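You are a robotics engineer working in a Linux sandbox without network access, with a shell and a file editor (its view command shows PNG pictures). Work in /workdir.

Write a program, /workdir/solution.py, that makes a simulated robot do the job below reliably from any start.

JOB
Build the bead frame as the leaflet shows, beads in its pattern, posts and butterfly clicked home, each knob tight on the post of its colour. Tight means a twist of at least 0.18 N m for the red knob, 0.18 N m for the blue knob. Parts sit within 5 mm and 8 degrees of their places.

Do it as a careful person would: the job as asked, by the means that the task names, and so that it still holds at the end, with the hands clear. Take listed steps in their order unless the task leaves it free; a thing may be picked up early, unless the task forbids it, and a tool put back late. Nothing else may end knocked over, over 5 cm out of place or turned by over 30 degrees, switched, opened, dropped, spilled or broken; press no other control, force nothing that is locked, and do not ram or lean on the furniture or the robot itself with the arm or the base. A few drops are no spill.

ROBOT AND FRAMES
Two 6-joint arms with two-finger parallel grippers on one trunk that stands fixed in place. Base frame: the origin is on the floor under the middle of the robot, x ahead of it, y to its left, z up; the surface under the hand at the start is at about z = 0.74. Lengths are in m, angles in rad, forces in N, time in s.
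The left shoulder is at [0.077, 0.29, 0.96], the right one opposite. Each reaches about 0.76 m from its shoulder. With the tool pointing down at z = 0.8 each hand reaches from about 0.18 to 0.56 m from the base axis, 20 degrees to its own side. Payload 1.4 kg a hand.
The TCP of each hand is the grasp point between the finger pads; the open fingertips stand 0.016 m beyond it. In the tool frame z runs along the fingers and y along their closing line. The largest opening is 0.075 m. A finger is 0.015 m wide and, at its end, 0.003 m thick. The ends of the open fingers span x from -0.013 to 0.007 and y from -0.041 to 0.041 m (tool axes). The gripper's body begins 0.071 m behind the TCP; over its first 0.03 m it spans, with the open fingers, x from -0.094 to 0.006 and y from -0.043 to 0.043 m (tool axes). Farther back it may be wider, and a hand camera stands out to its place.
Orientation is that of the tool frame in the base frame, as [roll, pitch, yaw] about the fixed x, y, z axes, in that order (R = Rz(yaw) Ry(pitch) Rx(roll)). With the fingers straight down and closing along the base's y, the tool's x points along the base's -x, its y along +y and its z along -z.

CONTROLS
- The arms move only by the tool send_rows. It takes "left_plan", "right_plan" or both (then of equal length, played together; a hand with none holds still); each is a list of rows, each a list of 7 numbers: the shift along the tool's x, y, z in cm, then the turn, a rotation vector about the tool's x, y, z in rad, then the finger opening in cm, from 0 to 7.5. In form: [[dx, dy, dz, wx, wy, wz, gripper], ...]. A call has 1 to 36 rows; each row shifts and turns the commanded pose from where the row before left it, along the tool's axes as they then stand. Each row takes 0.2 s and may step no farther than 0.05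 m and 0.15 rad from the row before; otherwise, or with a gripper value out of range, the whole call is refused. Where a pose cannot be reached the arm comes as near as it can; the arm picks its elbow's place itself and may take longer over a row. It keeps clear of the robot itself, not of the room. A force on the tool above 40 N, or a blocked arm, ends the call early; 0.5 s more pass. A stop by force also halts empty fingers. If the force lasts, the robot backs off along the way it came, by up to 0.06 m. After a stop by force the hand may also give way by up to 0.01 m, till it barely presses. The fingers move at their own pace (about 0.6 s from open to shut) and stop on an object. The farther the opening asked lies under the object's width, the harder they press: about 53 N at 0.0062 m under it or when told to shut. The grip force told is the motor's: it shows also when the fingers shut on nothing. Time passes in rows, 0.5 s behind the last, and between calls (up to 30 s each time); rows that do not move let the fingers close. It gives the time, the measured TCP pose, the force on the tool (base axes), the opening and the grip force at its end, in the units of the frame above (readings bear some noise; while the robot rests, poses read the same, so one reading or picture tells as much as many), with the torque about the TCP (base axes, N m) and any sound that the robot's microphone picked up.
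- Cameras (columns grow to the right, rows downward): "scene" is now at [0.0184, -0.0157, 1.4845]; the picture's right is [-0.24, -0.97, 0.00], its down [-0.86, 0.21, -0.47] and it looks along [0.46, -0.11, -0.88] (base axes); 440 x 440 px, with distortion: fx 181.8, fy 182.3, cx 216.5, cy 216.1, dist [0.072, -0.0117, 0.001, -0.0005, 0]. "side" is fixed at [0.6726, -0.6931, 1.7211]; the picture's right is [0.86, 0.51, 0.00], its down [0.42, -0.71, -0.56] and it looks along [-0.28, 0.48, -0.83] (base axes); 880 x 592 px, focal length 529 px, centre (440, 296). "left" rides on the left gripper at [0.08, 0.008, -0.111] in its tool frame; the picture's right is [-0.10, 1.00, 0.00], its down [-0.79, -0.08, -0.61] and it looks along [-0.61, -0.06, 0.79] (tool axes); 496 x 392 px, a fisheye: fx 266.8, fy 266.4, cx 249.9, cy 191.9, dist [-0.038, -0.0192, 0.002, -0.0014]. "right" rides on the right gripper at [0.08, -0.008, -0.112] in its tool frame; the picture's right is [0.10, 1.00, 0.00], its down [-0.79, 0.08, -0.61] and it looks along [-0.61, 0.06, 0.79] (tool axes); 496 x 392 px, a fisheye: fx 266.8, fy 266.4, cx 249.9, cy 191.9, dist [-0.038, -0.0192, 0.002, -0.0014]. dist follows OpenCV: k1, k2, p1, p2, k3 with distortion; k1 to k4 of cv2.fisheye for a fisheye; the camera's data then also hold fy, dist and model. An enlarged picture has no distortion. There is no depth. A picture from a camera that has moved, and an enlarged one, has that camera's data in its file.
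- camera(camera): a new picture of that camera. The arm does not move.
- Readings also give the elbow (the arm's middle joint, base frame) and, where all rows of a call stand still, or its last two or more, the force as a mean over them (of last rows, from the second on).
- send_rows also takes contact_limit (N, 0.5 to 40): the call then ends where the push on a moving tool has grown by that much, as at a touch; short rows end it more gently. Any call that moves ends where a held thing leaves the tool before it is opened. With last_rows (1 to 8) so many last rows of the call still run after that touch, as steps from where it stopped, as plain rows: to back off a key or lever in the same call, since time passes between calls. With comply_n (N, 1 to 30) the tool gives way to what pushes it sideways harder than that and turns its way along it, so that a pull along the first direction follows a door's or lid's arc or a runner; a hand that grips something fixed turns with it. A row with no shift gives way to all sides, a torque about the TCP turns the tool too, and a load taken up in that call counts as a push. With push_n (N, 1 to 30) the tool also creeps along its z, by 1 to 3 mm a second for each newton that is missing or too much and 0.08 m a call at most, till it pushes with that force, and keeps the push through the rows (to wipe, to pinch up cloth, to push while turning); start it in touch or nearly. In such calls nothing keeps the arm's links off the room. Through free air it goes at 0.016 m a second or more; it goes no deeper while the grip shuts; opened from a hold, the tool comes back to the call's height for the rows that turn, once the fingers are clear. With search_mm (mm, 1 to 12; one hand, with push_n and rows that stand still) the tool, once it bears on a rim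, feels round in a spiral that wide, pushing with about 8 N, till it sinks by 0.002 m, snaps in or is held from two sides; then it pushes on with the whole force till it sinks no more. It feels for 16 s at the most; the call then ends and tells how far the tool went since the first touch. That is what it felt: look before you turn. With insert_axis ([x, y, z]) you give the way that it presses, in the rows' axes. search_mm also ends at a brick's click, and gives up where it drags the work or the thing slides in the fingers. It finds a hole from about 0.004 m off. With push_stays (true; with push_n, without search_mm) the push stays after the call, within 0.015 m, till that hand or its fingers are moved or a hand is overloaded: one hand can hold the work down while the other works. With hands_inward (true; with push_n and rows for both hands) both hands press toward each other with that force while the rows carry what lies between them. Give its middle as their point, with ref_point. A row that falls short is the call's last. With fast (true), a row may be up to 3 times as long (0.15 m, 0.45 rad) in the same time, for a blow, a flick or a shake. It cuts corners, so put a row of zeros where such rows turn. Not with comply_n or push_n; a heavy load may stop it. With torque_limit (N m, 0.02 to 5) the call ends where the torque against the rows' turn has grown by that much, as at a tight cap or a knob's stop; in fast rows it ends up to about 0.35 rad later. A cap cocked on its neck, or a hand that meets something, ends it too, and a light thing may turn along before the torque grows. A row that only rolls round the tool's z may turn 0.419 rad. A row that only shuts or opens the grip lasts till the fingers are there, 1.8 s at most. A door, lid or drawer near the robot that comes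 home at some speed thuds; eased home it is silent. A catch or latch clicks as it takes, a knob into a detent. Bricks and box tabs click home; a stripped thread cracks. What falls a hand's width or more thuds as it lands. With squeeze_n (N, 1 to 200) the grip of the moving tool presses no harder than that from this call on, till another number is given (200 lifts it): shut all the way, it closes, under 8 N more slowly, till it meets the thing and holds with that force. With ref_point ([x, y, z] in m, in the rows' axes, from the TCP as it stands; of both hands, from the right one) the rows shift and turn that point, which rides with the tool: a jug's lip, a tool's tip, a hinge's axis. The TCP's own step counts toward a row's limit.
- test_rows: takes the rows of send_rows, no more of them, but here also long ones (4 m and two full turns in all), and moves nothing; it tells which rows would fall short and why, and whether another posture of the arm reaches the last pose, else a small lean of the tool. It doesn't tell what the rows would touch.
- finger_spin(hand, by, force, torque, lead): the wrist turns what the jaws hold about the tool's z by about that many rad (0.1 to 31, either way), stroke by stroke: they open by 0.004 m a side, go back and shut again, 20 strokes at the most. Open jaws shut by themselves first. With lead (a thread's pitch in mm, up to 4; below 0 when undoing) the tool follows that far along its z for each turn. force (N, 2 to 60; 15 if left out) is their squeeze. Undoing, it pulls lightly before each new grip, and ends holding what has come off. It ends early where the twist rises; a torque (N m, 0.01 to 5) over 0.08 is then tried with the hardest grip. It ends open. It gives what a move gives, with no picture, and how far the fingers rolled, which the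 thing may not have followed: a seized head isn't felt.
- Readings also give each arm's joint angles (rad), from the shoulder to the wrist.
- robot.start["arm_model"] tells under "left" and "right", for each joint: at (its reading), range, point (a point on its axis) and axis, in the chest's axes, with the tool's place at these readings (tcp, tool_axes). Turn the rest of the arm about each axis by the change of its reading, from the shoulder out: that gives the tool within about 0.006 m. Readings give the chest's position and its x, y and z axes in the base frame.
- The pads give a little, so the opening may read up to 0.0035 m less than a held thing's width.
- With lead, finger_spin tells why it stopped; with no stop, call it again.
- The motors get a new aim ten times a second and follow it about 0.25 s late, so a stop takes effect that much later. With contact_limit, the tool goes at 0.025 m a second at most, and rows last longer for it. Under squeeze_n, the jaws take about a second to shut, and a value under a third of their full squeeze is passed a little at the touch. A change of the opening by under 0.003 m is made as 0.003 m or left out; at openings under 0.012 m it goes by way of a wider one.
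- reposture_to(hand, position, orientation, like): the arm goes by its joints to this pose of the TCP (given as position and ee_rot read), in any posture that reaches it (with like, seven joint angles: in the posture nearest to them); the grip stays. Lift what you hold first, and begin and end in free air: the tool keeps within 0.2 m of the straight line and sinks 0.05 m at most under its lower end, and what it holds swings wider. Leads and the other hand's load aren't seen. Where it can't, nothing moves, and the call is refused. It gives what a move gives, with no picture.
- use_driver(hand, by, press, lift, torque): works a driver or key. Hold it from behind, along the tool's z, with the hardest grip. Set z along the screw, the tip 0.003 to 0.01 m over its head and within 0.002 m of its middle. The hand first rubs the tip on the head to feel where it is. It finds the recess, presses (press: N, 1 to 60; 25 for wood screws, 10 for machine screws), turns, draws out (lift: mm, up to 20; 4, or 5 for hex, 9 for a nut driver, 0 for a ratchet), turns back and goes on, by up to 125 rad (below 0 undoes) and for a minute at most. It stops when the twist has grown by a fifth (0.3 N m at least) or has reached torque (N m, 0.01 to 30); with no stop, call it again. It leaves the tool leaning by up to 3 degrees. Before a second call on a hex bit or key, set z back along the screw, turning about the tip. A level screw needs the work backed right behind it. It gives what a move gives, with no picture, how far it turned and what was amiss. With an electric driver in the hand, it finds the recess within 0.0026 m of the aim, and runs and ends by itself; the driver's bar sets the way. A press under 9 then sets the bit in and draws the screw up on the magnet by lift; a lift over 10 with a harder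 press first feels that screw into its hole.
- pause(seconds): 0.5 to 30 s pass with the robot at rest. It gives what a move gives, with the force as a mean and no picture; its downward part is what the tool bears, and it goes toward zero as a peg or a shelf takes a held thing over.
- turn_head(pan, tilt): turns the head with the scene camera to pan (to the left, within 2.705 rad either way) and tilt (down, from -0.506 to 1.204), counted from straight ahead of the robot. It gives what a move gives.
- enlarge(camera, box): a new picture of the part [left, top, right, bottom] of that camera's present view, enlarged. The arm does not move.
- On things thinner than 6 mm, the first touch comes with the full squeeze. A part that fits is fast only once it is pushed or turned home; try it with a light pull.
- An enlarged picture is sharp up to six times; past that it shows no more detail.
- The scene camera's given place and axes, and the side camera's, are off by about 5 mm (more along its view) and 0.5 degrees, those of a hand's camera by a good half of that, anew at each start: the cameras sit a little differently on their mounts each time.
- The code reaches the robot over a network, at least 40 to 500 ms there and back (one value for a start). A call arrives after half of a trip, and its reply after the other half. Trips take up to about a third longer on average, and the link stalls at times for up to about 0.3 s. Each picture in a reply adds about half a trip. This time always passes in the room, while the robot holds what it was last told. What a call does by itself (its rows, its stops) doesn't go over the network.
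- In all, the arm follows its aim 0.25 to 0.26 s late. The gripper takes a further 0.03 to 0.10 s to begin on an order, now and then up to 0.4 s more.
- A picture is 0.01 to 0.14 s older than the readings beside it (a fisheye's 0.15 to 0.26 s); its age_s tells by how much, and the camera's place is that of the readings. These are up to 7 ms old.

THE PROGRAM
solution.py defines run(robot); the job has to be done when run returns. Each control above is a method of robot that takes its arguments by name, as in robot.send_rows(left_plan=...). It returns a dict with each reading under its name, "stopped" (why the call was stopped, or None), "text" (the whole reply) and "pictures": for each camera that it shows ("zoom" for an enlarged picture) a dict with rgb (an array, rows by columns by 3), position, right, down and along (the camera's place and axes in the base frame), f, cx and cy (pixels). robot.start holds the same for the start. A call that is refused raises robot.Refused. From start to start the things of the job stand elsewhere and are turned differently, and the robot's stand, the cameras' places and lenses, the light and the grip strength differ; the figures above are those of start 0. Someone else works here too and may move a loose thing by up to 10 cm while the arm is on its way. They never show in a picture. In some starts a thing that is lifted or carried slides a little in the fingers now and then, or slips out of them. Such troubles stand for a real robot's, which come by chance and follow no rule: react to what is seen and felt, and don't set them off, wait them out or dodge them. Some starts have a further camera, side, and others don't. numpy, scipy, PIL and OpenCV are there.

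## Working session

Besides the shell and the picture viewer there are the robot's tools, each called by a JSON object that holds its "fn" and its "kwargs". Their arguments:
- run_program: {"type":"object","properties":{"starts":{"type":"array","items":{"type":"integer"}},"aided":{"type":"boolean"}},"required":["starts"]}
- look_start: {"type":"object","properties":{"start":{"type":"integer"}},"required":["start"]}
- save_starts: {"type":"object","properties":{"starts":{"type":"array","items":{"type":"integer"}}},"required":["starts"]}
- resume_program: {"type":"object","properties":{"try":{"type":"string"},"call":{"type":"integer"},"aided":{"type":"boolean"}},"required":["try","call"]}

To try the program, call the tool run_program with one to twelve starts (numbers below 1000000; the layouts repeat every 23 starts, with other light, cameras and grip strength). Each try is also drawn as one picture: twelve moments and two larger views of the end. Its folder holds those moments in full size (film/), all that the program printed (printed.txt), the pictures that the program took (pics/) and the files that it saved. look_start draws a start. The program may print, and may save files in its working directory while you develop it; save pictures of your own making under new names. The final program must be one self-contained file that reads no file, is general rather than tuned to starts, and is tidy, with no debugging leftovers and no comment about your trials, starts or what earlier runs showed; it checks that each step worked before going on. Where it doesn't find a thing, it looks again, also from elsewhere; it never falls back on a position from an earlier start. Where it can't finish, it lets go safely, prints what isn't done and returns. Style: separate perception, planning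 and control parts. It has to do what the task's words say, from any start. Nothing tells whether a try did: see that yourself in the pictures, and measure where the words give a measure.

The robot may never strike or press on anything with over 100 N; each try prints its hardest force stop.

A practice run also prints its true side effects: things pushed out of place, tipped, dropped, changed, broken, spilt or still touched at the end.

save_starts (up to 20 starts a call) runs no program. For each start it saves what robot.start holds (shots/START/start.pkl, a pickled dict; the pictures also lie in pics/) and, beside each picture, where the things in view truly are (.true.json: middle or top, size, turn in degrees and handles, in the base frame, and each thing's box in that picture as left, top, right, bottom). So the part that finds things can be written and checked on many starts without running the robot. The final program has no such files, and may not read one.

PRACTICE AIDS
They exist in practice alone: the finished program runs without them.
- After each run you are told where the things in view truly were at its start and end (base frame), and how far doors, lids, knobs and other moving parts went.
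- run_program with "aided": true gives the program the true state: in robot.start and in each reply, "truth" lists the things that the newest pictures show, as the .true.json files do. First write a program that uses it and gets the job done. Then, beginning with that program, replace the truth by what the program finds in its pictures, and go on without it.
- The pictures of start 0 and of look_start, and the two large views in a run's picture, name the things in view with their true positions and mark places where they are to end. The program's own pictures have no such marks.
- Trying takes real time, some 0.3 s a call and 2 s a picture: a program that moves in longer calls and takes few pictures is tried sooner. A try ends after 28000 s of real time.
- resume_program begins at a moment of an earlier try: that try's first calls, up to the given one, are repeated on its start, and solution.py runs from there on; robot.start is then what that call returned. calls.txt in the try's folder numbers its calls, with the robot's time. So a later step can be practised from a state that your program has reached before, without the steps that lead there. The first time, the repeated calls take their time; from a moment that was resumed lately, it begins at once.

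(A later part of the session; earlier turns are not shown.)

```bash
cd /workdir && wc -l src/*.py dev/*.py && cat build.sh
```

```text
   138 src/a_geometry.py
   138 src/b_parts.py
   123 src/c_robot.py
   357 src/d_vision.py
   253 src/e_survey.py
   406 src/f_planning.py
   167 src/g_control.py
   221 src/h_workshop.py
   142 src/i_job.py
    97 dev/base0.py
    16 dev/cal.py
    35 dev/cal2.py
     7 dev/ck.py
    42 dev/dry.py
    22 dev/exp1.py
    19 dev/exp2.py
    16 dev/exp3.py
    11 dev/geo.py
    70 dev/hooks.py
    20 dev/kin.py
    18 dev/mont.py
    23 dev/mosaic.py
    24 dev/off.py
    17 dev/rect.py
    19 dev/scenes.py
    55 dev/shp.py
  1961 dev/sol.py
    40 dev/t.py
    27 dev/t2.py
    17 dev/t3.py
    25 dev/t4.py
    11 dev/t5.py
    15 dev/t6.py
    22 dev/t7.py
    75 dev/vis0.py
  4649 total
#!/bin/bash
# ./build.sh [dev files] [runs/X/ckNNNN.pkl]: joins src/*.py into solution.py (and dev/sol.py for offline tests)
cd /workdir
python3 - "$@" <<'PY'
import sys,glob,base64,zlib
s='\n\n'.join(open(f).read().rstrip('\n')+'\n' for f in sorted(glob.glob('src/*.py')))
open('dev/sol.py','w').write(s)
if sys.argv[1:]!=['-n']:
    for f in sys.argv[1:]:
        if f.endswith('.pkl'): s+=f"\nRESUME=({base64.b64encode(zlib.compress(open(f,'rb').read()))!r},{int(f[-8:-4])})\n"
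        else: s+='\n\n'+open(f).read()
    open('solution.py','w').write(s)
    compile(s,'solution.py','exec')
PY
```

```bash
cd /workdir && cat src/a_geometry.py src/b_parts.py
```

```text
"""Builds the bead frame with a two-armed robot.

The file has these parts: geometry, the shapes of the parts, the model of the robot,
perception, planning, control, and the job itself.
"""
import functools
import itertools

import cv2
import numpy as np
from scipy.optimize import least_squares
from scipy.sparse.csgraph import dijkstra
from scipy.spatial import ConvexHull
from scipy.spatial.transform import Rotation

# ======================================================================================
# Geometry. A pose is a 4 x 4 matrix; lengths are in metres and angles in radians.
# ======================================================================================

TABLE = 0.74
X, Y, Z = np.eye(3)
DEG = np.pi / 180


def frame(position=(0, 0, 0), axes=np.eye(3)):
    pose = np.eye(4)
    pose[:3, :3] = axes
    pose[:3, 3] = position
    return pose


def shift(x=0.0, y=0.0, z=0.0):
    return frame((x, y, z))


def turn(vector):
    return frame(axes=cv2.Rodrigues(np.asarray(vector, float))[0])


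def flat(x, y, yaw, z=TABLE):
    """An upright pose."""
    return shift(x, y, z) @ turn(Z * yaw)


def inverse(pose):
    return frame(-pose[:3, :3].T @ pose[:3, 3], pose[:3, :3].T)


def apply(pose, points):
    return points @ np.swapaxes(pose[..., :3, :3], -1, -2) + (
        pose[:3, 3] if pose.ndim == 2 else pose[..., None, :3, 3])


def rotation_vector(axes):
    return Rotation.from_matrix(axes).as_rotvec()


def nudged(pose, step):
    """The pose shifted by step[:3] and turned about its origin by step[3:], in outer axes."""
    return frame(pose[:3, 3] + step[:3], turn(step[3:])[:3, :3] @ pose[:3, :3])


def difference(pose, origin):
    """The step that nudges origin to pose."""
    return np.r_[pose[:3, 3] - origin[:3, 3], rotation_vector(pose[:3, :3] @ origin[:3, :3].T)]


def gap(a, b):
    """The distance and the angle between two poses."""
    step = difference(a, b)
    return np.linalg.norm(step[:3]), np.linalg.norm(step[3:])


def between(a, b, count):
    """Evenly spaced poses after a, ending at b."""
    step = difference(b, a)
    return np.array([nudged(a, step * (i + 1) / count) for i in range(count)])


def unit(vector):
    return vector / np.linalg.norm(vector, axis=-1, keepdims=True)


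def heading(pose):
    return np.arctan2(pose[1, 0], pose[0, 0])


def lean(pose):
    return np.arccos(np.clip(pose[2, 2], -1, 1))


FACETS = unit(np.array([d for d in itertools.product((1, 0, -1), repeat=3) if d > (0, 0, 0)], float))


class Solid:
    """A convex body: exact corners for outlines, and 26 bounding planes for distances and rays."""

    def __init__(self, corners, colour=None):
        self.corners = np.asarray(corners, float)
        self.colour = colour
        reach = self.corners @ FACETS.T
        self.low, self.high = reach.min(0), reach.max(0)
        self.bounds = np.array(list(itertools.product(*zip(self.corners.min(0), self.corners.max(0)))))

    def distance(self, points):
        reach = points @ FACETS.T
        return np.maximum(reach - self.high, self.low - reach).max(-1)

    def hides(self, eye, points, grow):
        start, run = FACETS @ eye, (points - eye) @ FACETS.T + 1e-12
        a, b = (self.low - grow - start) / run, (self.high + grow - start) / run
        enter, leave = np.minimum(a, b).max(1), np.maximum(a, b).min(1)
        return (enter < leave) & (enter < 1) & (leave > 0)


def block(centre, size, colour=None, rounding=0.0):
    signs = np.array(list(itertools.product((-1, 1), repeat=3)))
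    bulge = rounding * FACETS[(FACETS >= 0).all(1)] if rounding else np.zeros((1, 3))
    return Solid(np.vstack([centre + s * (np.array(size) / 2 - rounding + bulge) for s in signs]), colour)


def turned(profile, colour=None, centre=(0, 0, 0), sides=40):
    """A body of revolution about z; the profile lists (radius, height)."""
    angles = np.arange(sides) * 2 * np.pi / sides
    rings = [np.c_[r * np.cos(angles), r * np.sin(angles), np.full(sides, z)] for r, z in profile]
    return Solid(np.vstack(rings) + centre, colour)


def skin(solids, spacing):
    """Points on the surface of the solids, about one for each cell of the given size."""
    points = [solid.corners for solid in solids]
    for solid in solids:
        for triangle in solid.corners[ConvexHull(solid.corners).simplices]:
            n = int(1.5 * np.linalg.norm(triangle - np.roll(triangle, 1, 0), axis=1).max() / spacing) + 1
            i, j = np.triu_indices(n + 1)
            points.append(np.c_[i, j - i, n - j] / n @ triangle)
    points = np.vstack(points)
    return points[np.unique(np.round(points / spacing), axis=0, return_index=True)[1]]
# ======================================================================================
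# The parts. Each has its origin at the middle of its foot, z up, x along its length.
# ======================================================================================

ROD_PLACES = (-0.064, 0.0, 0.064)       # along the base, from its red end
POST_PLACES = {"red": -0.135, "blue": 0.135}
BASE_TOP, BEAD_HEIGHT, ROD_LENGTH, ROD_DEPTH = 0.044, 0.035, 0.162, 0.023
TENON, POST_TOP, STUD_TOP, RAIL_HEIGHT, KNOB_HEIGHT, PEG = 0.022, 0.149, 0.189, 0.028, 0.021, 0.014
STAND_TOP = 0.030
STAND_DEPTH = {"rod": 0.024, "red post": TENON, "blue post": TENON, "butterfly": PEG}
BEAD_COLOURS = {"ball": "red", "cube": "yellow", "drum": "green"}


class Shape:
    """What is known about one kind of part.

    holes: (centre, outward axis, radius) of the dark openings.
    pinches: (point, closing axis, width, cost) of the ways to hold it.
    order: how many equal places it has in a full turn about z; two_ended: alike upside down.
    rests: the turns under which it lies still on the table.
    """

    def __init__(self, solids, holes=(), pinches=(), order=1, two_ended=False, rests=((0, 0, 0),)):
        self.solids, self.holes, self.pinches, self.order = solids, holes, pinches, order
        self.corners = np.vstack([solid.corners for solid in solids])
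        self.centre = (self.corners.min(0) + self.corners.max(0)) / 2
        self.radius = np.linalg.norm(self.corners - self.centre, axis=1).max()
        self.skin = skin(solids, 0.008) if pinches else None
        flips = [np.eye(4)] + [shift(z=2 * self.centre[2]) @ turn(X * np.pi)] * two_ended
        self.twins = np.array([flip @ turn(Z * 2 * np.pi * i / order) for flip in flips for i in range(order)])
        self.rests = []
        for vector in rests:
            pose = turn(np.array(vector) * DEG) @ frame(-self.centre)
            self.rests.append(shift(z=-apply(pose, self.corners)[:, 2].min()) @ pose)


def across(count, height, width, cost=0.0):
    """Pinches through the z axis, evenly spread over a half turn."""
    return [(Z * height, np.array([np.cos(a), np.sin(a), 0]), width, cost) for a in np.arange(count) * np.pi / count]


def along_bar(places, height, width):
    return [(np.array([x, 0, height]), Y, width, 12 * abs(x)) for x in places]


def bead_shape(solid, width, order):
    bore = [(Z * BEAD_HEIGHT, Z, 0.0065), (Z * 0, -Z, 0.0065)]
    pinches = across(min(order // 2, 12), BEAD_HEIGHT / 2, width) + across(min(order // 2, 12), 0.025, width, 1.0)
    pinches += [(np.array([0, 0, BEAD_HEIGHT / 2]), Z, BEAD_HEIGHT, 3.0)]
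    return Shape([solid], bore, pinches, order, True, [(0, 0, 0), (0, 90, 0)])


def post_shape(colour):
    solids = [block(Z * (TENON + POST_TOP) / 2, (0.026, 0.026, POST_TOP - TENON), colour, 0.003),
              block(Z * TENON / 2, (0.018, 0.018, TENON)),
              turned([(0.004, POST_TOP), (0.004, STUD_TOP)], sides=12)]
    pinches = across(2, 0.136, 0.026) + across(2, 0.120, 0.026, 0.3) + across(2, 0.095, 0.026, 0.6)
    return Shape(solids, (), pinches, 4, rests=[(0, 90, 0)])


def knob_shape(colour):
    heights = (0.0076, KNOB_HEIGHT)
    angles = np.linspace(-13, 13, 5) * DEG
    lobe = (0.0166 + 0.0011 * np.cos(8 * angles)) * np.exp(1j * angles)
    lobes = [Solid([(p.real, p.imag, z) for p in np.r_[lobe, -lobe] * 1j ** (i / 2) for z in heights], colour)
             for i in range(4)]
    solids = [turned([(0.0158, z) for z in heights], colour)] + lobes + [turned([(0.009, 0), (0.009, 0.0076)], sides=12)]
    return Shape(solids, [(Z * 0, -Z, 0.004)], across(12, 0.015, 0.034), 8, rests=[(0, 0, 0), (180, 0, 0), (0, 90, 0)])


def butterfly_shape():
    def wing(middle, long, short, slope, side):
        angles = np.arange(20) * np.pi / 10
        rim = middle + (long * np.cos(angles) + 1j * short * np.sin(angles)) * np.exp(1j * slope * DEG)
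        return Solid([(side * p.real, y, PEG + p.imag) for p in rim for y in (-0.0054, 0.0054)], "purple")

    ovals = [(0.0193 + 0.0373j, 0.0148, 0.0104, 43), (0.0136 + 0.0149j, 0.0131, 0.0112, -52)]
    solids = [wing(*oval, side) for oval in ovals for side in (-1, 1)]
    solids += [block(Z * (PEG + 0.0195), (0.010, 0.015, 0.039), None, 0.003), block(Z * PEG / 2, (0.014, 0.008, PEG))]
    pinches = [(Z * (PEG + 0.028), Y, 0.015, 0.0), (Z * (PEG + 0.040), X, 0.064, 1.0)]
    return Shape(solids, (), pinches, 2, rests=[(90, 0, 0)])


def make_shapes():
    ball = [(np.sqrt(0.0215 ** 2 - z * z), z + BEAD_HEIGHT / 2) for z in 0.0215 * np.sin(np.linspace(-0.951, 0.951, 13))]
    drum = [(0.019, 0), (0.021, 0.002), (0.021, 0.033), (0.019, BEAD_HEIGHT)]
    rod = [(0.004, 0), (0.005, 0.001), (0.005, ROD_LENGTH - 0.001), (0.004, ROD_LENGTH)]
    feet = [block((x, 0, 0.006), (0.048, 0.15, 0.012), colour, 0.0035) for colour, x in POST_PLACES.items()]
    rail_holes = [(np.array([x, 0, RAIL_HEIGHT]), Z, 0.004) for x in (-0.135, 0, 0.135)]
    shapes = {
        "base": Shape([block(Z * 0.028, (0.34, 0.05, 0.032), "wood")] + feet,
                      pinches=along_bar((0, -0.03, 0.03, -0.06, 0.06), 0.033, 0.05)),
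        "stand": Shape([block(Z * STAND_TOP / 2, (0.21, 0.06, STAND_TOP), "wood")],
                       pinches=along_bar((0, -0.03, 0.03), 0.021, 0.06), order=2),
        "rail": Shape([block(Z * RAIL_HEIGHT / 2, (0.316, 0.04, RAIL_HEIGHT), "wood")], rail_holes,
                      along_bar((0, -0.03, 0.03, -0.06, 0.06), 0.019, 0.04), 2,
                      rests=[(0, 0, 0), (90, 0, 0), (180, 0, 0)]),
        "rod": Shape([turned(rod, "wood", sides=24)], (),
                     [pinch for z, cost in ((0.112, 0), (0.081, 0.3), (0.05, 0)) for pinch in across(12, z, 0.010, cost)],
                     24, True, [(0, 90, 0)]),
        "ball": bead_shape(turned(ball, "red"), 0.043, 24),
        "drum": bead_shape(turned(drum, "green"), 0.042, 24),
        "cube": bead_shape(block(Z * BEAD_HEIGHT / 2, (BEAD_HEIGHT,) * 3, "yellow", 0.003), BEAD_HEIGHT, 4),
        "butterfly": butterfly_shape(),
    }
    for colour in POST_PLACES:
        shapes[colour + " post"] = post_shape(colour)
        shapes[colour + " knob"] = knob_shape(colour)
    return shapes


SHAPES = make_shapes()
KIT = {"base": 1, "rail": 1, "stand": 2, "red post": 1, "blue post": 1, "butterfly": 1, "rod": 3,
       "cube": 3, "drum": 3, "ball": 3, "red knob": 1, "blue knob": 1}

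SHEET = (0.420, 0.297)                   # the leaflet leans back on a prop; x points into it
SHEET_POSE = shift(z=0.005) @ turn(Y * 30 * DEG)
SHAPES["leaflet"] = Shape([Solid([(x, y * SHEET[0] / 2, z) for x, z in ((0, 0), (0, 0.005), (0.149, 0.263), (0.19, 0))
                                  for y in (-1, 1)])])


class Thing:
    """A part on the table, in a hand, or built in (then seat is its pose on the base)."""

    def __init__(self, kind, pose):
        self.kind, self.shape, self.pose, self.seat = kind, SHAPES[kind], pose, None
        self.merit = 1.0

    @property
    def centre(self):
        return apply(self.pose, self.shape.centre)

    def bodies(self):
        return [(self.pose, solid) for solid in self.shape.solids]


def bodies_of(things):
    return [body for thing in things for body in thing.bodies()]
```

```bash
cd /workdir && cat src/c_robot.py src/d_vision.py
```

```text
# ======================================================================================
# The model of the robot.
# ======================================================================================

SIDES = {"left": -1, "right": 1}
DOWN = np.diag([-1.0, 1.0, -1.0])
UPPER_ARM, FOREARM, WRIST_DROP = 0.264, np.array([0.245, 0, 0.06]), 0.074
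WRIST_TO_TCP = np.array([0.044, 0, 0.1663])
JOINT_RANGE = np.array([[-1.7, 1.7], [-0.6, 2.059], [0.30, 2.6], [-1.536, 1.536], [0.035, 3.107], [-2.059, 2.059]])
PARKED = np.array([-1.6, -0.1, 1.75, 1.4, 1.57, 0.0])
WIDEST = 0.075
CAMERA_PLACE = np.array([0.08, 0, -0.111])


def shoulder(hand):
    return np.array([0.06, -0.3 * SIDES[hand], 0.96])


def spins(axis, angles):
    """Rotation matrices about the x, y or z axis (0, 1, 2) for an array of angles."""
    i, j = (axis + 1) % 3, (axis + 2) % 3
    axes = np.zeros(np.shape(angles) + (3, 3))
    axes[..., axis, axis] = 1
    axes[..., i, i] = axes[..., j, j] = np.cos(angles)
    axes[..., j, i] = np.sin(angles)
    axes[..., i, j] = -np.sin(angles)
    return axes


def forward(hand, joints):
    """Tool poses for joint angles, and the places of the shoulder, elbow, forearm's end and wrist."""
    side, q = SIDES[hand], np.moveaxis(np.asarray(joints, float), -1, 0)
    plane = spins(2, side * q[0])
    root = shoulder(hand) + 0.02 * plane[..., 0]
    elbow = root + UPPER_ARM * (plane @ spins(1, q[1]))[..., 2]
    end = elbow + plane @ spins(1, q[1] + q[2] - np.pi / 2) @ FOREARM
    link = plane @ spins(1, q[1] + q[2] + q[3] - np.pi)
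    wrist = end - WRIST_DROP * link[..., 2]
    tool = np.zeros(q.shape[1:] + (4, 4))
    tool[..., :3, :3] = link @ spins(0, side * (np.pi / 2 - q[4])) @ spins(2, -side * q[5]) @ DOWN
    tool[..., :3, 3] = wrist + tool[..., :3, :3] @ WRIST_TO_TCP
    tool[..., 3, 3] = 1
    return tool, (root, elbow, end, wrist)


def solve_joints(hand, tools):
    """Joint angles for tool poses; out of reach, the elbow comes out straight and so out of range."""
    side = SIDES[hand]
    wrist = tools[..., :3, 3] - tools[..., :3, :3] @ WRIST_TO_TCP - shoulder(hand)
    azimuth = np.arctan2(wrist[..., 1], wrist[..., 0])
    m = spins(2, -azimuth) @ tools[..., :3, :3] @ DOWN
    pitch = np.arctan2(m[..., 0, 2], m[..., 2, 2])
    roll = -np.arcsin(np.clip(m[..., 1, 2], -1, 1))
    yaw = np.arctan2(m[..., 1, 0], m[..., 1, 1])
    out = np.hypot(wrist[..., 0], wrist[..., 1]) - 0.02 + WRIST_DROP * np.sin(pitch)
    up = wrist[..., 2] + WRIST_DROP * np.cos(pitch)
    length = np.linalg.norm(FOREARM)
    bend = np.arccos(np.clip((out ** 2 + up ** 2 - UPPER_ARM ** 2 - length ** 2) / (2 * UPPER_ARM * length), -1, 1))
    lift = np.arctan2(out, up) - np.arctan2(length * np.sin(bend), UPPER_ARM + length * np.cos(bend))
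    elbow = bend + np.arctan2(FOREARM[2], FOREARM[0])
    return np.stack([side * azimuth, lift, elbow, pitch + np.pi - lift - elbow, np.pi / 2 - side * roll, -side * yaw], -1)


def gravity_torques(hand, joints):
    """Rough torques of the arm's own weight about the three pitch joints, which bend under them."""
    tool, (root, elbow, end, wrist) = forward(hand, joints)
    outward = spins(2, SIDES[hand] * np.asarray(joints)[..., 0])[..., 0]
    masses = [(1.2, (root + elbow) / 2), (1.0, (elbow + end) / 2), (0.45, (end + wrist) / 2),
              (1.05, wrist + 0.05 * tool[..., :3, 2])]
    return np.stack([sum(9.81 * mass * ((place - pivot) * outward).sum(-1) for mass, place in masses[i:])
                     for i, pivot in enumerate((root, elbow, end))], -1)


class ArmModel:
    """How the true arm differs from its readings: joint offsets, bending, and the camera's mount."""

    EXPECTED = np.r_[np.zeros(6), 0.002, 0.003, 0.005, np.zeros(6)]
    DOUBT = np.r_[[0.03] * 6, 0.001, 0.002, 0.004, [0.003] * 3, [0.005] * 3]

    def __init__(self, hand, mount):
        self.hand, self.given_mount, self.errors = hand, mount, self.EXPECTED.copy()

    def true_joints(self, read):
        joints = read + self.errors[:6]
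        joints[..., 1:4] += self.errors[6:9] * gravity_torques(self.hand, read)
        return joints

    def read_joints(self, true):
        guess = true - self.errors[:6]
        return guess + true - self.true_joints(guess)

    @property
    def mount(self):
        return nudged(self.given_mount, self.errors[9:])


FINGER = [(0.006, 0.016, 0.003), (-0.008, 0.016, 0.003), (0.006, -0.008, 0.006), (-0.028, -0.008, 0.006),
          (0.006, -0.035, 0.017), (-0.050, -0.035, 0.017), (0.006, -0.052, 0.029), (-0.075, -0.052, 0.029),
          (0.006, -0.066, 0.029), (-0.094, -0.066, 0.029), (-0.094, -0.060, 0.029)]      # x, z, thickness
PALM = [block((-0.044, 0, -0.076), (0.100, 0.090, 0.028)),
        turned([(0.031, -0.17), (0.031, -0.09)], centre=(-0.044, 0, 0), sides=12)]


def gripper_solids(opening):
    """The fingers, the palm and the motor in the tool frame."""
    fingers = []
    for side in (-1, 1):
        for part in (FINGER[:4], FINGER[2:]):
            fingers.append(Solid([(x, side * (opening / 2 + y), z) for x, z, thickness in part for y in (0, thickness)]))
    return fingers + PALM


def camera_solids(hand):
    """The hand's camera and its bracket in the tool frame."""
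    y = -0.008 * SIDES[hand]
    return [block((0.03, y / 2, -0.115), (0.09, 0.014, 0.010)), block((0.086, y, -0.116), (0.028, 0.024, 0.028))]


def trunk_bodies(hand):
    """The platform, the head's pole and this arm's own root."""
    solids = [block((0.03, 0, 0.86), (0.24, 0.85, 0.07)), block((-0.02, 0, 1.2), (0.08, 0.08, 0.7)),
              block(shoulder(hand), (0.10, 0.10, 0.14))]
    return [(np.eye(4), solid) for solid in solids]
# ======================================================================================
# Perception: colours, and fitting the outlines of known shapes to pictures.
# ======================================================================================

TINTS = {"red": (0, 16, 0.11, 2), "wood": (27, 10, 0.045, 0.33), "yellow": (45, 10.5, 0.16, 2),
         "green": (138, 28, 0.075, 2), "blue": (222, 22, 0.08, 2), "purple": (282, 34, 0.06, 2)}
GREY_PATCH = {"scene": np.s_[300:, 100:340], "left": np.s_[270:380, 150:350], "right": np.s_[270:380, 150:350]}
WIDEST_RAY = 52 * DEG
GLARE = 195


def chroma(rgb):
    r, g, b = np.moveaxis(rgb, -1, 0)
    total = r + g + b + 10
    return (r - (g + b) / 2) / total, 0.866 * (g - b) / total


def tint(rgb, colour):
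    """How surely white-balanced pixels have the named colour, from 0 to 1."""
    hue, width, palest, deepest = TINTS[colour]
    x, y = chroma(rgb)
    off = np.abs((np.degrees(np.arctan2(y, x)) - hue + 180) % 360 - 180)
    depth = np.hypot(x, y)
    inside = np.minimum((width - off) / 6, np.minimum(depth - palest, deepest - depth) / 0.04)
    return np.clip(inside + 0.5, 0, 1)


def white_balance(name, picture):
    """Channel gains that make the robot's own body grey."""
    pixels = picture["rgb"][GREY_PATCH[name]].reshape(-1, 3).astype(np.float32)
    pixels = pixels[(pixels.min(1) > 15) & (pixels.max(1) < 235)]
    return 1 / np.median(pixels / pixels.mean(1, keepdims=True), axis=0)


def given_pose(picture):
    axes = np.c_[picture["right"], picture["down"], picture["along"]]
    return frame(picture["position"], Rotation.from_matrix(axes).as_matrix())


def lens_pixels(picture, points):
    """Where points, in the camera's axes, lie in its full picture."""
    x, y, z = points.T
    radius, k = np.hypot(x, y) + 1e-9, picture["dist"]
    if picture["model"] == "fisheye":
        t = np.minimum(np.arctan2(radius, z), 1.2)
        bent = t * (1 + k[0] * t ** 2 + k[1] * t ** 4 + k[2] * t ** 6 + k[3] * t ** 8)
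    else:
        t = np.minimum(radius / np.maximum(z, 1e-3), 1.8)
        bent = t * (1 + k[0] * t ** 2 + k[1] * t ** 4 + k[4] * t ** 6)
    return np.c_[picture["f"] * x * bent / radius + picture["cx"], picture["fy"] * y * bent / radius + picture["cy"]]


class View:
    """A white-balanced picture without distortion. blinds are the robot's bodies that may be in it."""

    def __init__(self, rgb, focal, middle, pose, blinds=(), valid=None):
        self.rgb = cv2.GaussianBlur(rgb.astype(np.float32), (0, 0), 0.7)
        self.focal, self.middle, self.pose, self.blinds = focal, np.array(middle, float), pose, list(blinds)
        self.size = np.array(rgb.shape[1::-1])
        if valid is None:
            columns, rows = np.meshgrid(*(np.arange(n) - m for n, m in zip(self.size, self.middle)))
            valid = np.hypot(columns, rows) < focal * np.tan(WIDEST_RAY) if self.blinds else np.ones(rgb.shape[:2])
        self.valid = cv2.erode(valid.astype(np.uint8), np.ones((7, 7)), borderValue=0).astype(np.float32)
        self.tints, self.reading = {}, None

    @property
    def eye(self):
        return self.pose[:3, 3]

    @property
    def lens(self):
        return np.array([[self.focal, 0, self.middle[0]], [0, self.focal, self.middle[1]], [0, 0, 1]])

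    def local(self, points):
        return (points - self.eye) @ self.pose[:3, :3]

    def pixels(self, points):
        local = self.local(points)
        return local[..., :2] / np.maximum(local[..., 2:], 0.005) * self.focal + self.middle

    def tint(self, colour):
        if colour not in self.tints:
            self.tints[colour] = tint(self.rgb, colour)
        return self.tints[colour]

    def silhouette(self, pose, solid):
        return cv2.convexHull(self.pixels(apply(pose, solid.corners)).astype(np.float32))[:, 0]

    def slopes(self, points, origin):
        """The derivatives of the points' pixels by a nudge about the origin: points x 2 x 6."""
        local = self.local(points)
        rows = (np.eye(3)[:2] - local[:, :2, None] / local[:, None, 2:] * Z) * self.focal / local[:, None, 2:]
        rows = rows @ self.pose[:3, :3].T
        return np.concatenate([rows, np.cross((points - origin)[:, None], rows)], -1)

    def near(self, bodies, points, pad):
        """Those of the bodies that overlap the points in this picture."""
        pixels = self.pixels(points)
        low, high = pixels.min(0) - pad, pixels.max(0) + pad
        boxes = [self.pixels(apply(pose, solid.bounds)) for pose, solid in bodies]
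        return [body for body, box in zip(bodies, boxes) if (box.max(0) > low).all() and (box.min(0) < high).all()]


def sample(image, pixels):
    pixels = np.atleast_2d(pixels).astype(np.float32)
    if pixels.size == 0:
        return np.zeros(pixels.shape[:-1] + image.shape[2:], np.float32)
    grid = pixels if pixels.ndim == 3 else pixels[None]
    values = cv2.remap(image, grid[..., 0], grid[..., 1], cv2.INTER_LINEAR)
    return values if pixels.ndim == 3 else values[0]


def hidden(eye, points, bodies, grow=0.0):
    covered = np.zeros(len(points), bool)
    for pose, solid in bodies:
        back = inverse(pose)
        covered |= solid.hides(apply(back, eye), apply(back, points), grow)
    return covered


def stitch(views, axes, focal, middle, size):
    """Joins views from one place into a single view with the given axes and lens."""
    joined = View(np.zeros((8, 8, 3)), focal, middle, frame(views[0].eye, axes))
    rgb, best = np.zeros(size[::-1] + (3,), np.float32), np.zeros(size[::-1], np.float32)
    for view in views:
        warp = joined.lens @ axes.T @ view.pose[:3, :3] @ np.linalg.inv(view.lens)
        inset = cv2.distanceTransform(view.valid.astype(np.uint8), cv2.DIST_L1, 3)
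        tile, weight = cv2.warpPerspective(view.rgb, warp, size), cv2.warpPerspective(inset, warp, size)
        shared = (weight > 1) & (best > 1)
        if shared.sum() > 200:
            tile *= np.median(rgb[shared].sum(1) / (tile[shared].sum(1) + 1))
        better = weight > best
        rgb[better], best[better] = tile[better], weight[better]
    return View(rgb, focal, middle, joined.pose, views[0].blinds, best > 1)


def spread(pose, shifts, turns, axes=np.eye(3), pivot=None):
    """The nudges of one standard deviation, as columns: along and about the axes through the pivot."""
    arm = np.zeros(3) if pivot is None else pose[:3, 3] - pivot
    return np.block([[axes * shifts, np.cross(axes.T, arm).T * turns], [np.zeros((3, 3)), axes * turns]])


def outline(view, bodies, others):
    """Visible points on the outlines of the coloured bodies: places, pixels, outward normals, colours."""
    found = []
    for pose, solid in bodies:
        corners = apply(pose, solid.corners)
        depth = view.local(corners)[:, 2]
        if solid.colour is None or depth.min() < 0.01:
            continue
        pixels = view.pixels(corners)
        ring = cv2.convexHull(pixels.astype(np.float32), returnPoints=False)[:, 0]
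        a, b = ring, np.roll(ring, -1)
        sides = pixels[b] - pixels[a]
        ends = np.cumsum(np.linalg.norm(sides, axis=1))
        places = np.linspace(0, ends[-1], int(np.clip(ends[-1] / 5, 40, 400)), endpoint=False) + 0.5
        i = np.minimum(np.searchsorted(ends, places), len(ring) - 1)
        t = 1 - (ends[i] - places) / np.linalg.norm(sides[i], axis=1)
        t = (t * depth[a[i]] / (t * depth[a[i]] + (1 - t) * depth[b[i]]))[:, None]
        points = corners[a[i]] * (1 - t) + corners[b[i]] * t
        own = [body for body in bodies if body[1] is not solid or body[0] is not pose]
        alike = [body for body in own + others if body[1].colour == solid.colour]
        clear = sample(view.valid, view.pixels(points)) > 0.99
        clear &= ~hidden(view.eye, points, own, 0.0003) & ~hidden(view.eye, points, others, 0.001)
        clear &= ~hidden(view.eye, view.eye + 4 * (points - view.eye), alike, 0.001)
        normals = unit(np.c_[sides[i, 1], -sides[i, 0]])
        found.append((points[clear], normals[clear], np.full(clear.sum(), solid.colour)))
    if not found:
        return np.zeros((0, 3)), np.zeros((0, 2)), np.zeros((0, 2)), np.zeros(0, str)
    points, normals, colours = (np.concatenate(column) for column in zip(*found))
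    return points, view.pixels(points), normals, colours


def nearest_edges(view, pixels, normals, colours, reach):
    """How far along each normal the colour ends at an edge (nan where there is none), and where glare spoils it."""
    span = int(2 * reach) + 1
    steps = np.arange(-span - 3, span + 4.0)
    strips = sample(view.rgb, pixels[:, None] + normals[:, None] * steps[:, None])
    inside = np.zeros(strips.shape[:2])
    for colour in set(colours):
        inside[colours == colour] = tint(strips[colours == colour], colour)
    contrast = np.linalg.norm(strips[:, 2:] - strips[:, :-2], axis=2)[:, 1:-1]
    merit = np.minimum(contrast[:, 1:-1], 40) * np.clip(inside[:, :-6] - inside[:, 6:], 0, 1)
    steps, row = steps[3:-3], np.arange(len(pixels))
    j = np.argmax(merit * np.exp(-(steps / (2 * reach)) ** 2), 1)
    good = merit[row, j] > 4
    for _ in range(2):
        j = np.clip(j + np.argmax(contrast[row[:, None], j[:, None] + np.arange(3)], 1) - 1, 0, len(steps) - 1)
    before, peak, after = contrast[row[:, None], j[:, None] + np.arange(3)].T
    offsets = steps[j] + np.clip(0.5 * (before - after) / np.minimum(before - 2 * peak + after, -1e-3), -1, 1)
    light = strips.mean(2)[row[:, None], j[:, None] + np.array([0, 3, 5, 6])]
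    glare = light[:, 1:].max(1) > np.maximum(GLARE, 1.15 * light[:, 0])
    return np.where(good & ~glare, offsets, np.nan), glare


class Fit:
    """A fitted pose. support is the share of the visible outline that lies on edges."""

    def __init__(self, pose, support, seen, information):
        self.pose, self.support, self.seen, self.information = pose, support, seen, information


def fit_outline(view, solids, pose, doubt, others=(), reach=6.0, start=None):
    """Refines the pose of solids that is known to within doubt (see spread), from their edges.

    A seventh unknown lets the whole outline swell or shrink a little, as blur and shading make it.
    """
    prior, pose = pose, pose if start is None else start
    amount = np.r_[np.linalg.lstsq(doubt, difference(pose, prior), rcond=None)[0], 0]
    corners = apply(pose, np.vstack([solid.bounds for solid in solids]))
    others = view.near(list(others) + view.blinds, corners, 3 * reach)
    scale = view.focal / np.linalg.norm(corners.mean(0) - view.eye)
    swell = np.hypot(0.25, 0.00012 * scale)
    for reach in [reach * 0.6 ** i for i in range(12) if reach * 0.6 ** i > 1.6] + [1.5, 1.2]:
        points, pixels, normals, colours = outline(view, [(pose, solid) for solid in solids], others)
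        if len(points) < 6:
            return Fit(pose, 0.0, len(points), np.zeros((6, 6)))
        offsets, glare = nearest_edges(view, pixels + normals * swell * amount[6], normals, colours, reach)
        found, seen = ~np.isnan(offsets), len(points) - 0.8 * glare.sum()
        if found.sum() < 6:
            return Fit(pose, 0.0, seen, np.zeros((6, 6)))
        slopes = np.einsum("ni,nij->nj", normals, view.slopes(points, pose[:3, 3]))[found]
        offsets, effects, step = offsets[found], np.c_[slopes @ doubt, np.full(len(slopes), swell)], np.zeros(7)
        trust = min(1, 20 / len(offsets)) / ((0.25 * reach) ** 2 + (0.0001 * scale) ** 2)
        for i in range(6):
            errors = offsets - effects @ step
            weights = trust / (1 + (errors / (reach * max(0.5, 2 - i / 2) + 0.0001 * scale)) ** 2) ** 2
            step = np.linalg.solve(effects.T @ (effects * weights[:, None]) + np.eye(7), effects.T @ (weights * offsets) - amount)
        amount = amount + step
        pose = nudged(prior, doubt @ amount[:6])
    shared = weights @ slopes
    information = slopes.T @ (slopes * weights[:, None]) - np.outer(shared, shared) / (weights.sum() + swell ** -2)
    support = (np.abs(errors) < 1.0 + 0.0004 * scale).sum() / seen - 0.1 * max(0, abs(amount[6]) - 3)
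    return Fit(pose, support, seen, information)


def paint(size, polygon, value, image=None):
    image = np.zeros(tuple(size[::-1]), np.float32) if image is None else image
    return cv2.fillConvexPoly(image, np.round(np.clip(polygon, -9000, 9000) * 8).astype(np.int32), value, cv2.LINE_8, 3)


def rough_match(view, solids, pose, doubt, others=()):
    """The pose, shifted within its doubt to where the colours in the picture suit it best."""
    corners = apply(pose, np.vstack([solid.corners for solid in solids]))
    slopes = view.slopes(corners.mean(0)[None], pose[:3, 3])[0] @ doubt
    scale, cover = 160 / view.size.max(), slopes @ slopes.T
    size = np.ceil(view.size * scale).astype(int)
    pad = int(np.clip(3.5 * np.sqrt(cover.trace()) * scale, 3, 70))
    known = cv2.resize(view.valid, tuple(size), interpolation=cv2.INTER_AREA)
    for body in view.blinds:
        paint(size, view.silhouette(*body) * scale, 0, known)
    masks = {}
    for solid in solids:
        if solid.colour:
            masks[solid.colour] = paint(size, view.silhouette(pose, solid) * scale, 1, masks.get(solid.colour))
    whole = np.max(list(masks.values()), axis=0)
    merit = 0
    for colour, mask in masks.items():
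        evidence = cv2.resize(view.tint(colour), tuple(size), interpolation=cv2.INTER_AREA) - 0.4
        for other in others:
            if other[1].colour == colour:
                paint(size, view.silhouette(*other) * scale, 0, evidence)
        rim = cv2.dilate(mask, np.ones((7, 7))) * (1 - whole)
        merit = merit + cv2.matchTemplate(np.pad(evidence * known, pad), mask - rim, cv2.TM_CCORR)
    moves = np.stack(np.meshgrid(*[np.arange(-pad, pad + 1)] * 2), -1) / scale
    oddness = np.einsum("abi,ij,abj->ab", moves, np.linalg.inv(cover + np.eye(2)), moves)
    best = np.unravel_index(np.argmax(merit / max(whole.sum(), 1) - 0.004 * oddness), merit.shape)
    return nudged(pose, doubt @ slopes.T @ np.linalg.solve(cover + np.eye(2), moves[best]))


def locate(view, solids, pose, doubt, others=(), turns=(0,)):
    """The best fit within the doubt: from the pose itself or its rough match, also turned about its z."""
    reach = np.clip(0.003 * view.focal / np.linalg.norm(pose[:3, 3] - view.eye), 6, 16)
    best = None
    for start, angle in itertools.product((rough_match(view, solids, pose, doubt, others), pose), turns):
        fit = fit_outline(view, solids, pose @ turn(Z * angle), doubt, others, reach, start @ turn(Z * angle))
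        best = fit if best is None or fit.support > best.support else best
        if best.support > 0.85:
            break
    return best


def colour_match(view, thing, others=()):
    """The share of the thing's visible face that has its colour, and the share of it that is visible."""
    right = visible = total = 0
    blockers = view.near(list(others) + view.blinds, apply(thing.pose, thing.shape.corners), 2)
    for solid in thing.shape.solids:
        if solid.colour:
            blend = np.random.default_rng(0).dirichlet(np.full(8, 0.6), 300) @ solid.bounds
            points = apply(thing.pose, blend[solid.distance(blend) < -0.001])
            own = [(thing.pose, other) for other in thing.shape.solids if other.colour != solid.colour]
            pixels = view.pixels(points)
            clear = (sample(view.valid, pixels) > 0.99) & ~hidden(view.eye, points, blockers + own, 0.0005)
            size = np.ptp(solid.bounds, axis=0).prod() ** (2 / 3) / len(points)
            right += size * tint(sample(view.rgb, pixels[clear]), solid.colour).sum()
            visible, total = visible + size * clear.sum(), total + size * len(points)
    return right / max(visible, 1e-9), visible / total


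def hole_match(view, thing, others=()):
    """From -1 to 1: whether the holes that face the camera show dark; 0 if none can be seen."""
    votes = []
    ring = np.linspace(0, 2 * np.pi, 10, endpoint=False)
    for centre, axis, radius in thing.shape.holes:
        u = unit(np.cross(axis, (1, 2, 3)))
        circle = np.outer(np.cos(ring), u) + np.outer(np.sin(ring), np.cross(axis, u))
        inner, outer = (apply(thing.pose, centre + circle * r) for r in (0.45 * radius, 1.3 * radius + 0.003))
        facing = unit(view.eye - inner[0]) @ thing.pose[:3, :3] @ axis
        clear = (sample(view.valid, view.pixels(inner)) > 0.99) & ~hidden(view.eye, inner, list(others) + view.blinds)
        if facing > 0.3 and clear.mean() > 0.5:
            dark, light = (np.median(sample(view.rgb, view.pixels(p[clear])).sum(1)) for p in (inner, outer))
            votes.append(np.clip((0.75 - dark / (light + 1)) / 0.2, -1, 1))
    return np.mean(votes) if votes else 0.0


class Calibration:
    """Finds the errors of both arms and of the head camera from their views of the base."""

    HEAD_DOUBT = np.r_[0.005, 0.005, 0.008, [0.009] * 3]

    def __init__(self, models):
        self.models, self.head_error = models, np.zeros(6)
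        self.places, self.sightings = [], []

    def new_place(self, pose):
        self.places.append(np.r_[pose[:2, 3], heading(pose)])

    def camera_pose(self, name, reading):
        """The true pose of a camera; the reading is an arm's joint angles, or the head camera's given pose."""
        if name == "scene":
            return nudged(reading, self.head_error)
        model = self.models[name]
        return forward(name, model.true_joints(reading))[0] @ model.mount

    def add(self, name, view, fit):
        play = spread(fit.pose, [0.0006] * 3, [0.002] * 3, pivot=view.eye) * (0.3 if name == "scene" else 1)
        noise = np.linalg.inv(fit.information + np.diag([1e3] * 3 + [10] * 3)) + play @ play.T
        weight = np.linalg.inv(np.linalg.cholesky(noise))
        self.sightings.append((name, view.reading, inverse(view.pose) @ fit.pose, weight, len(self.places) - 1))

    def solve(self):
        """Updates the errors, and returns the base's pose at its newest place."""
        size = len(ArmModel.DOUBT)

        def misses(x):
            for i, model in enumerate(self.models.values()):
                model.errors = ArmModel.EXPECTED + ArmModel.DOUBT * x[i * size:(i + 1) * size]
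            self.head_error = self.HEAD_DOUBT * x[2 * size:2 * size + 6]
            self.places = list(places + 0.03 * x[2 * size + 6:].reshape(-1, 3))
            return np.concatenate([weight @ difference(self.camera_pose(name, reading) @ seen, flat(*self.places[place]))
                                   for name, reading, seen, weight, place in self.sightings] + [x])

        places = np.array(self.places)
        start = [(model.errors - ArmModel.EXPECTED) / ArmModel.DOUBT for model in self.models.values()]
        start = np.r_[np.concatenate(start), self.head_error / self.HEAD_DOUBT, np.zeros(places.size)]
        misses(least_squares(misses, start, loss="soft_l1", f_scale=2.5, max_nfev=8).x)
        return flat(*self.places[-1])
```

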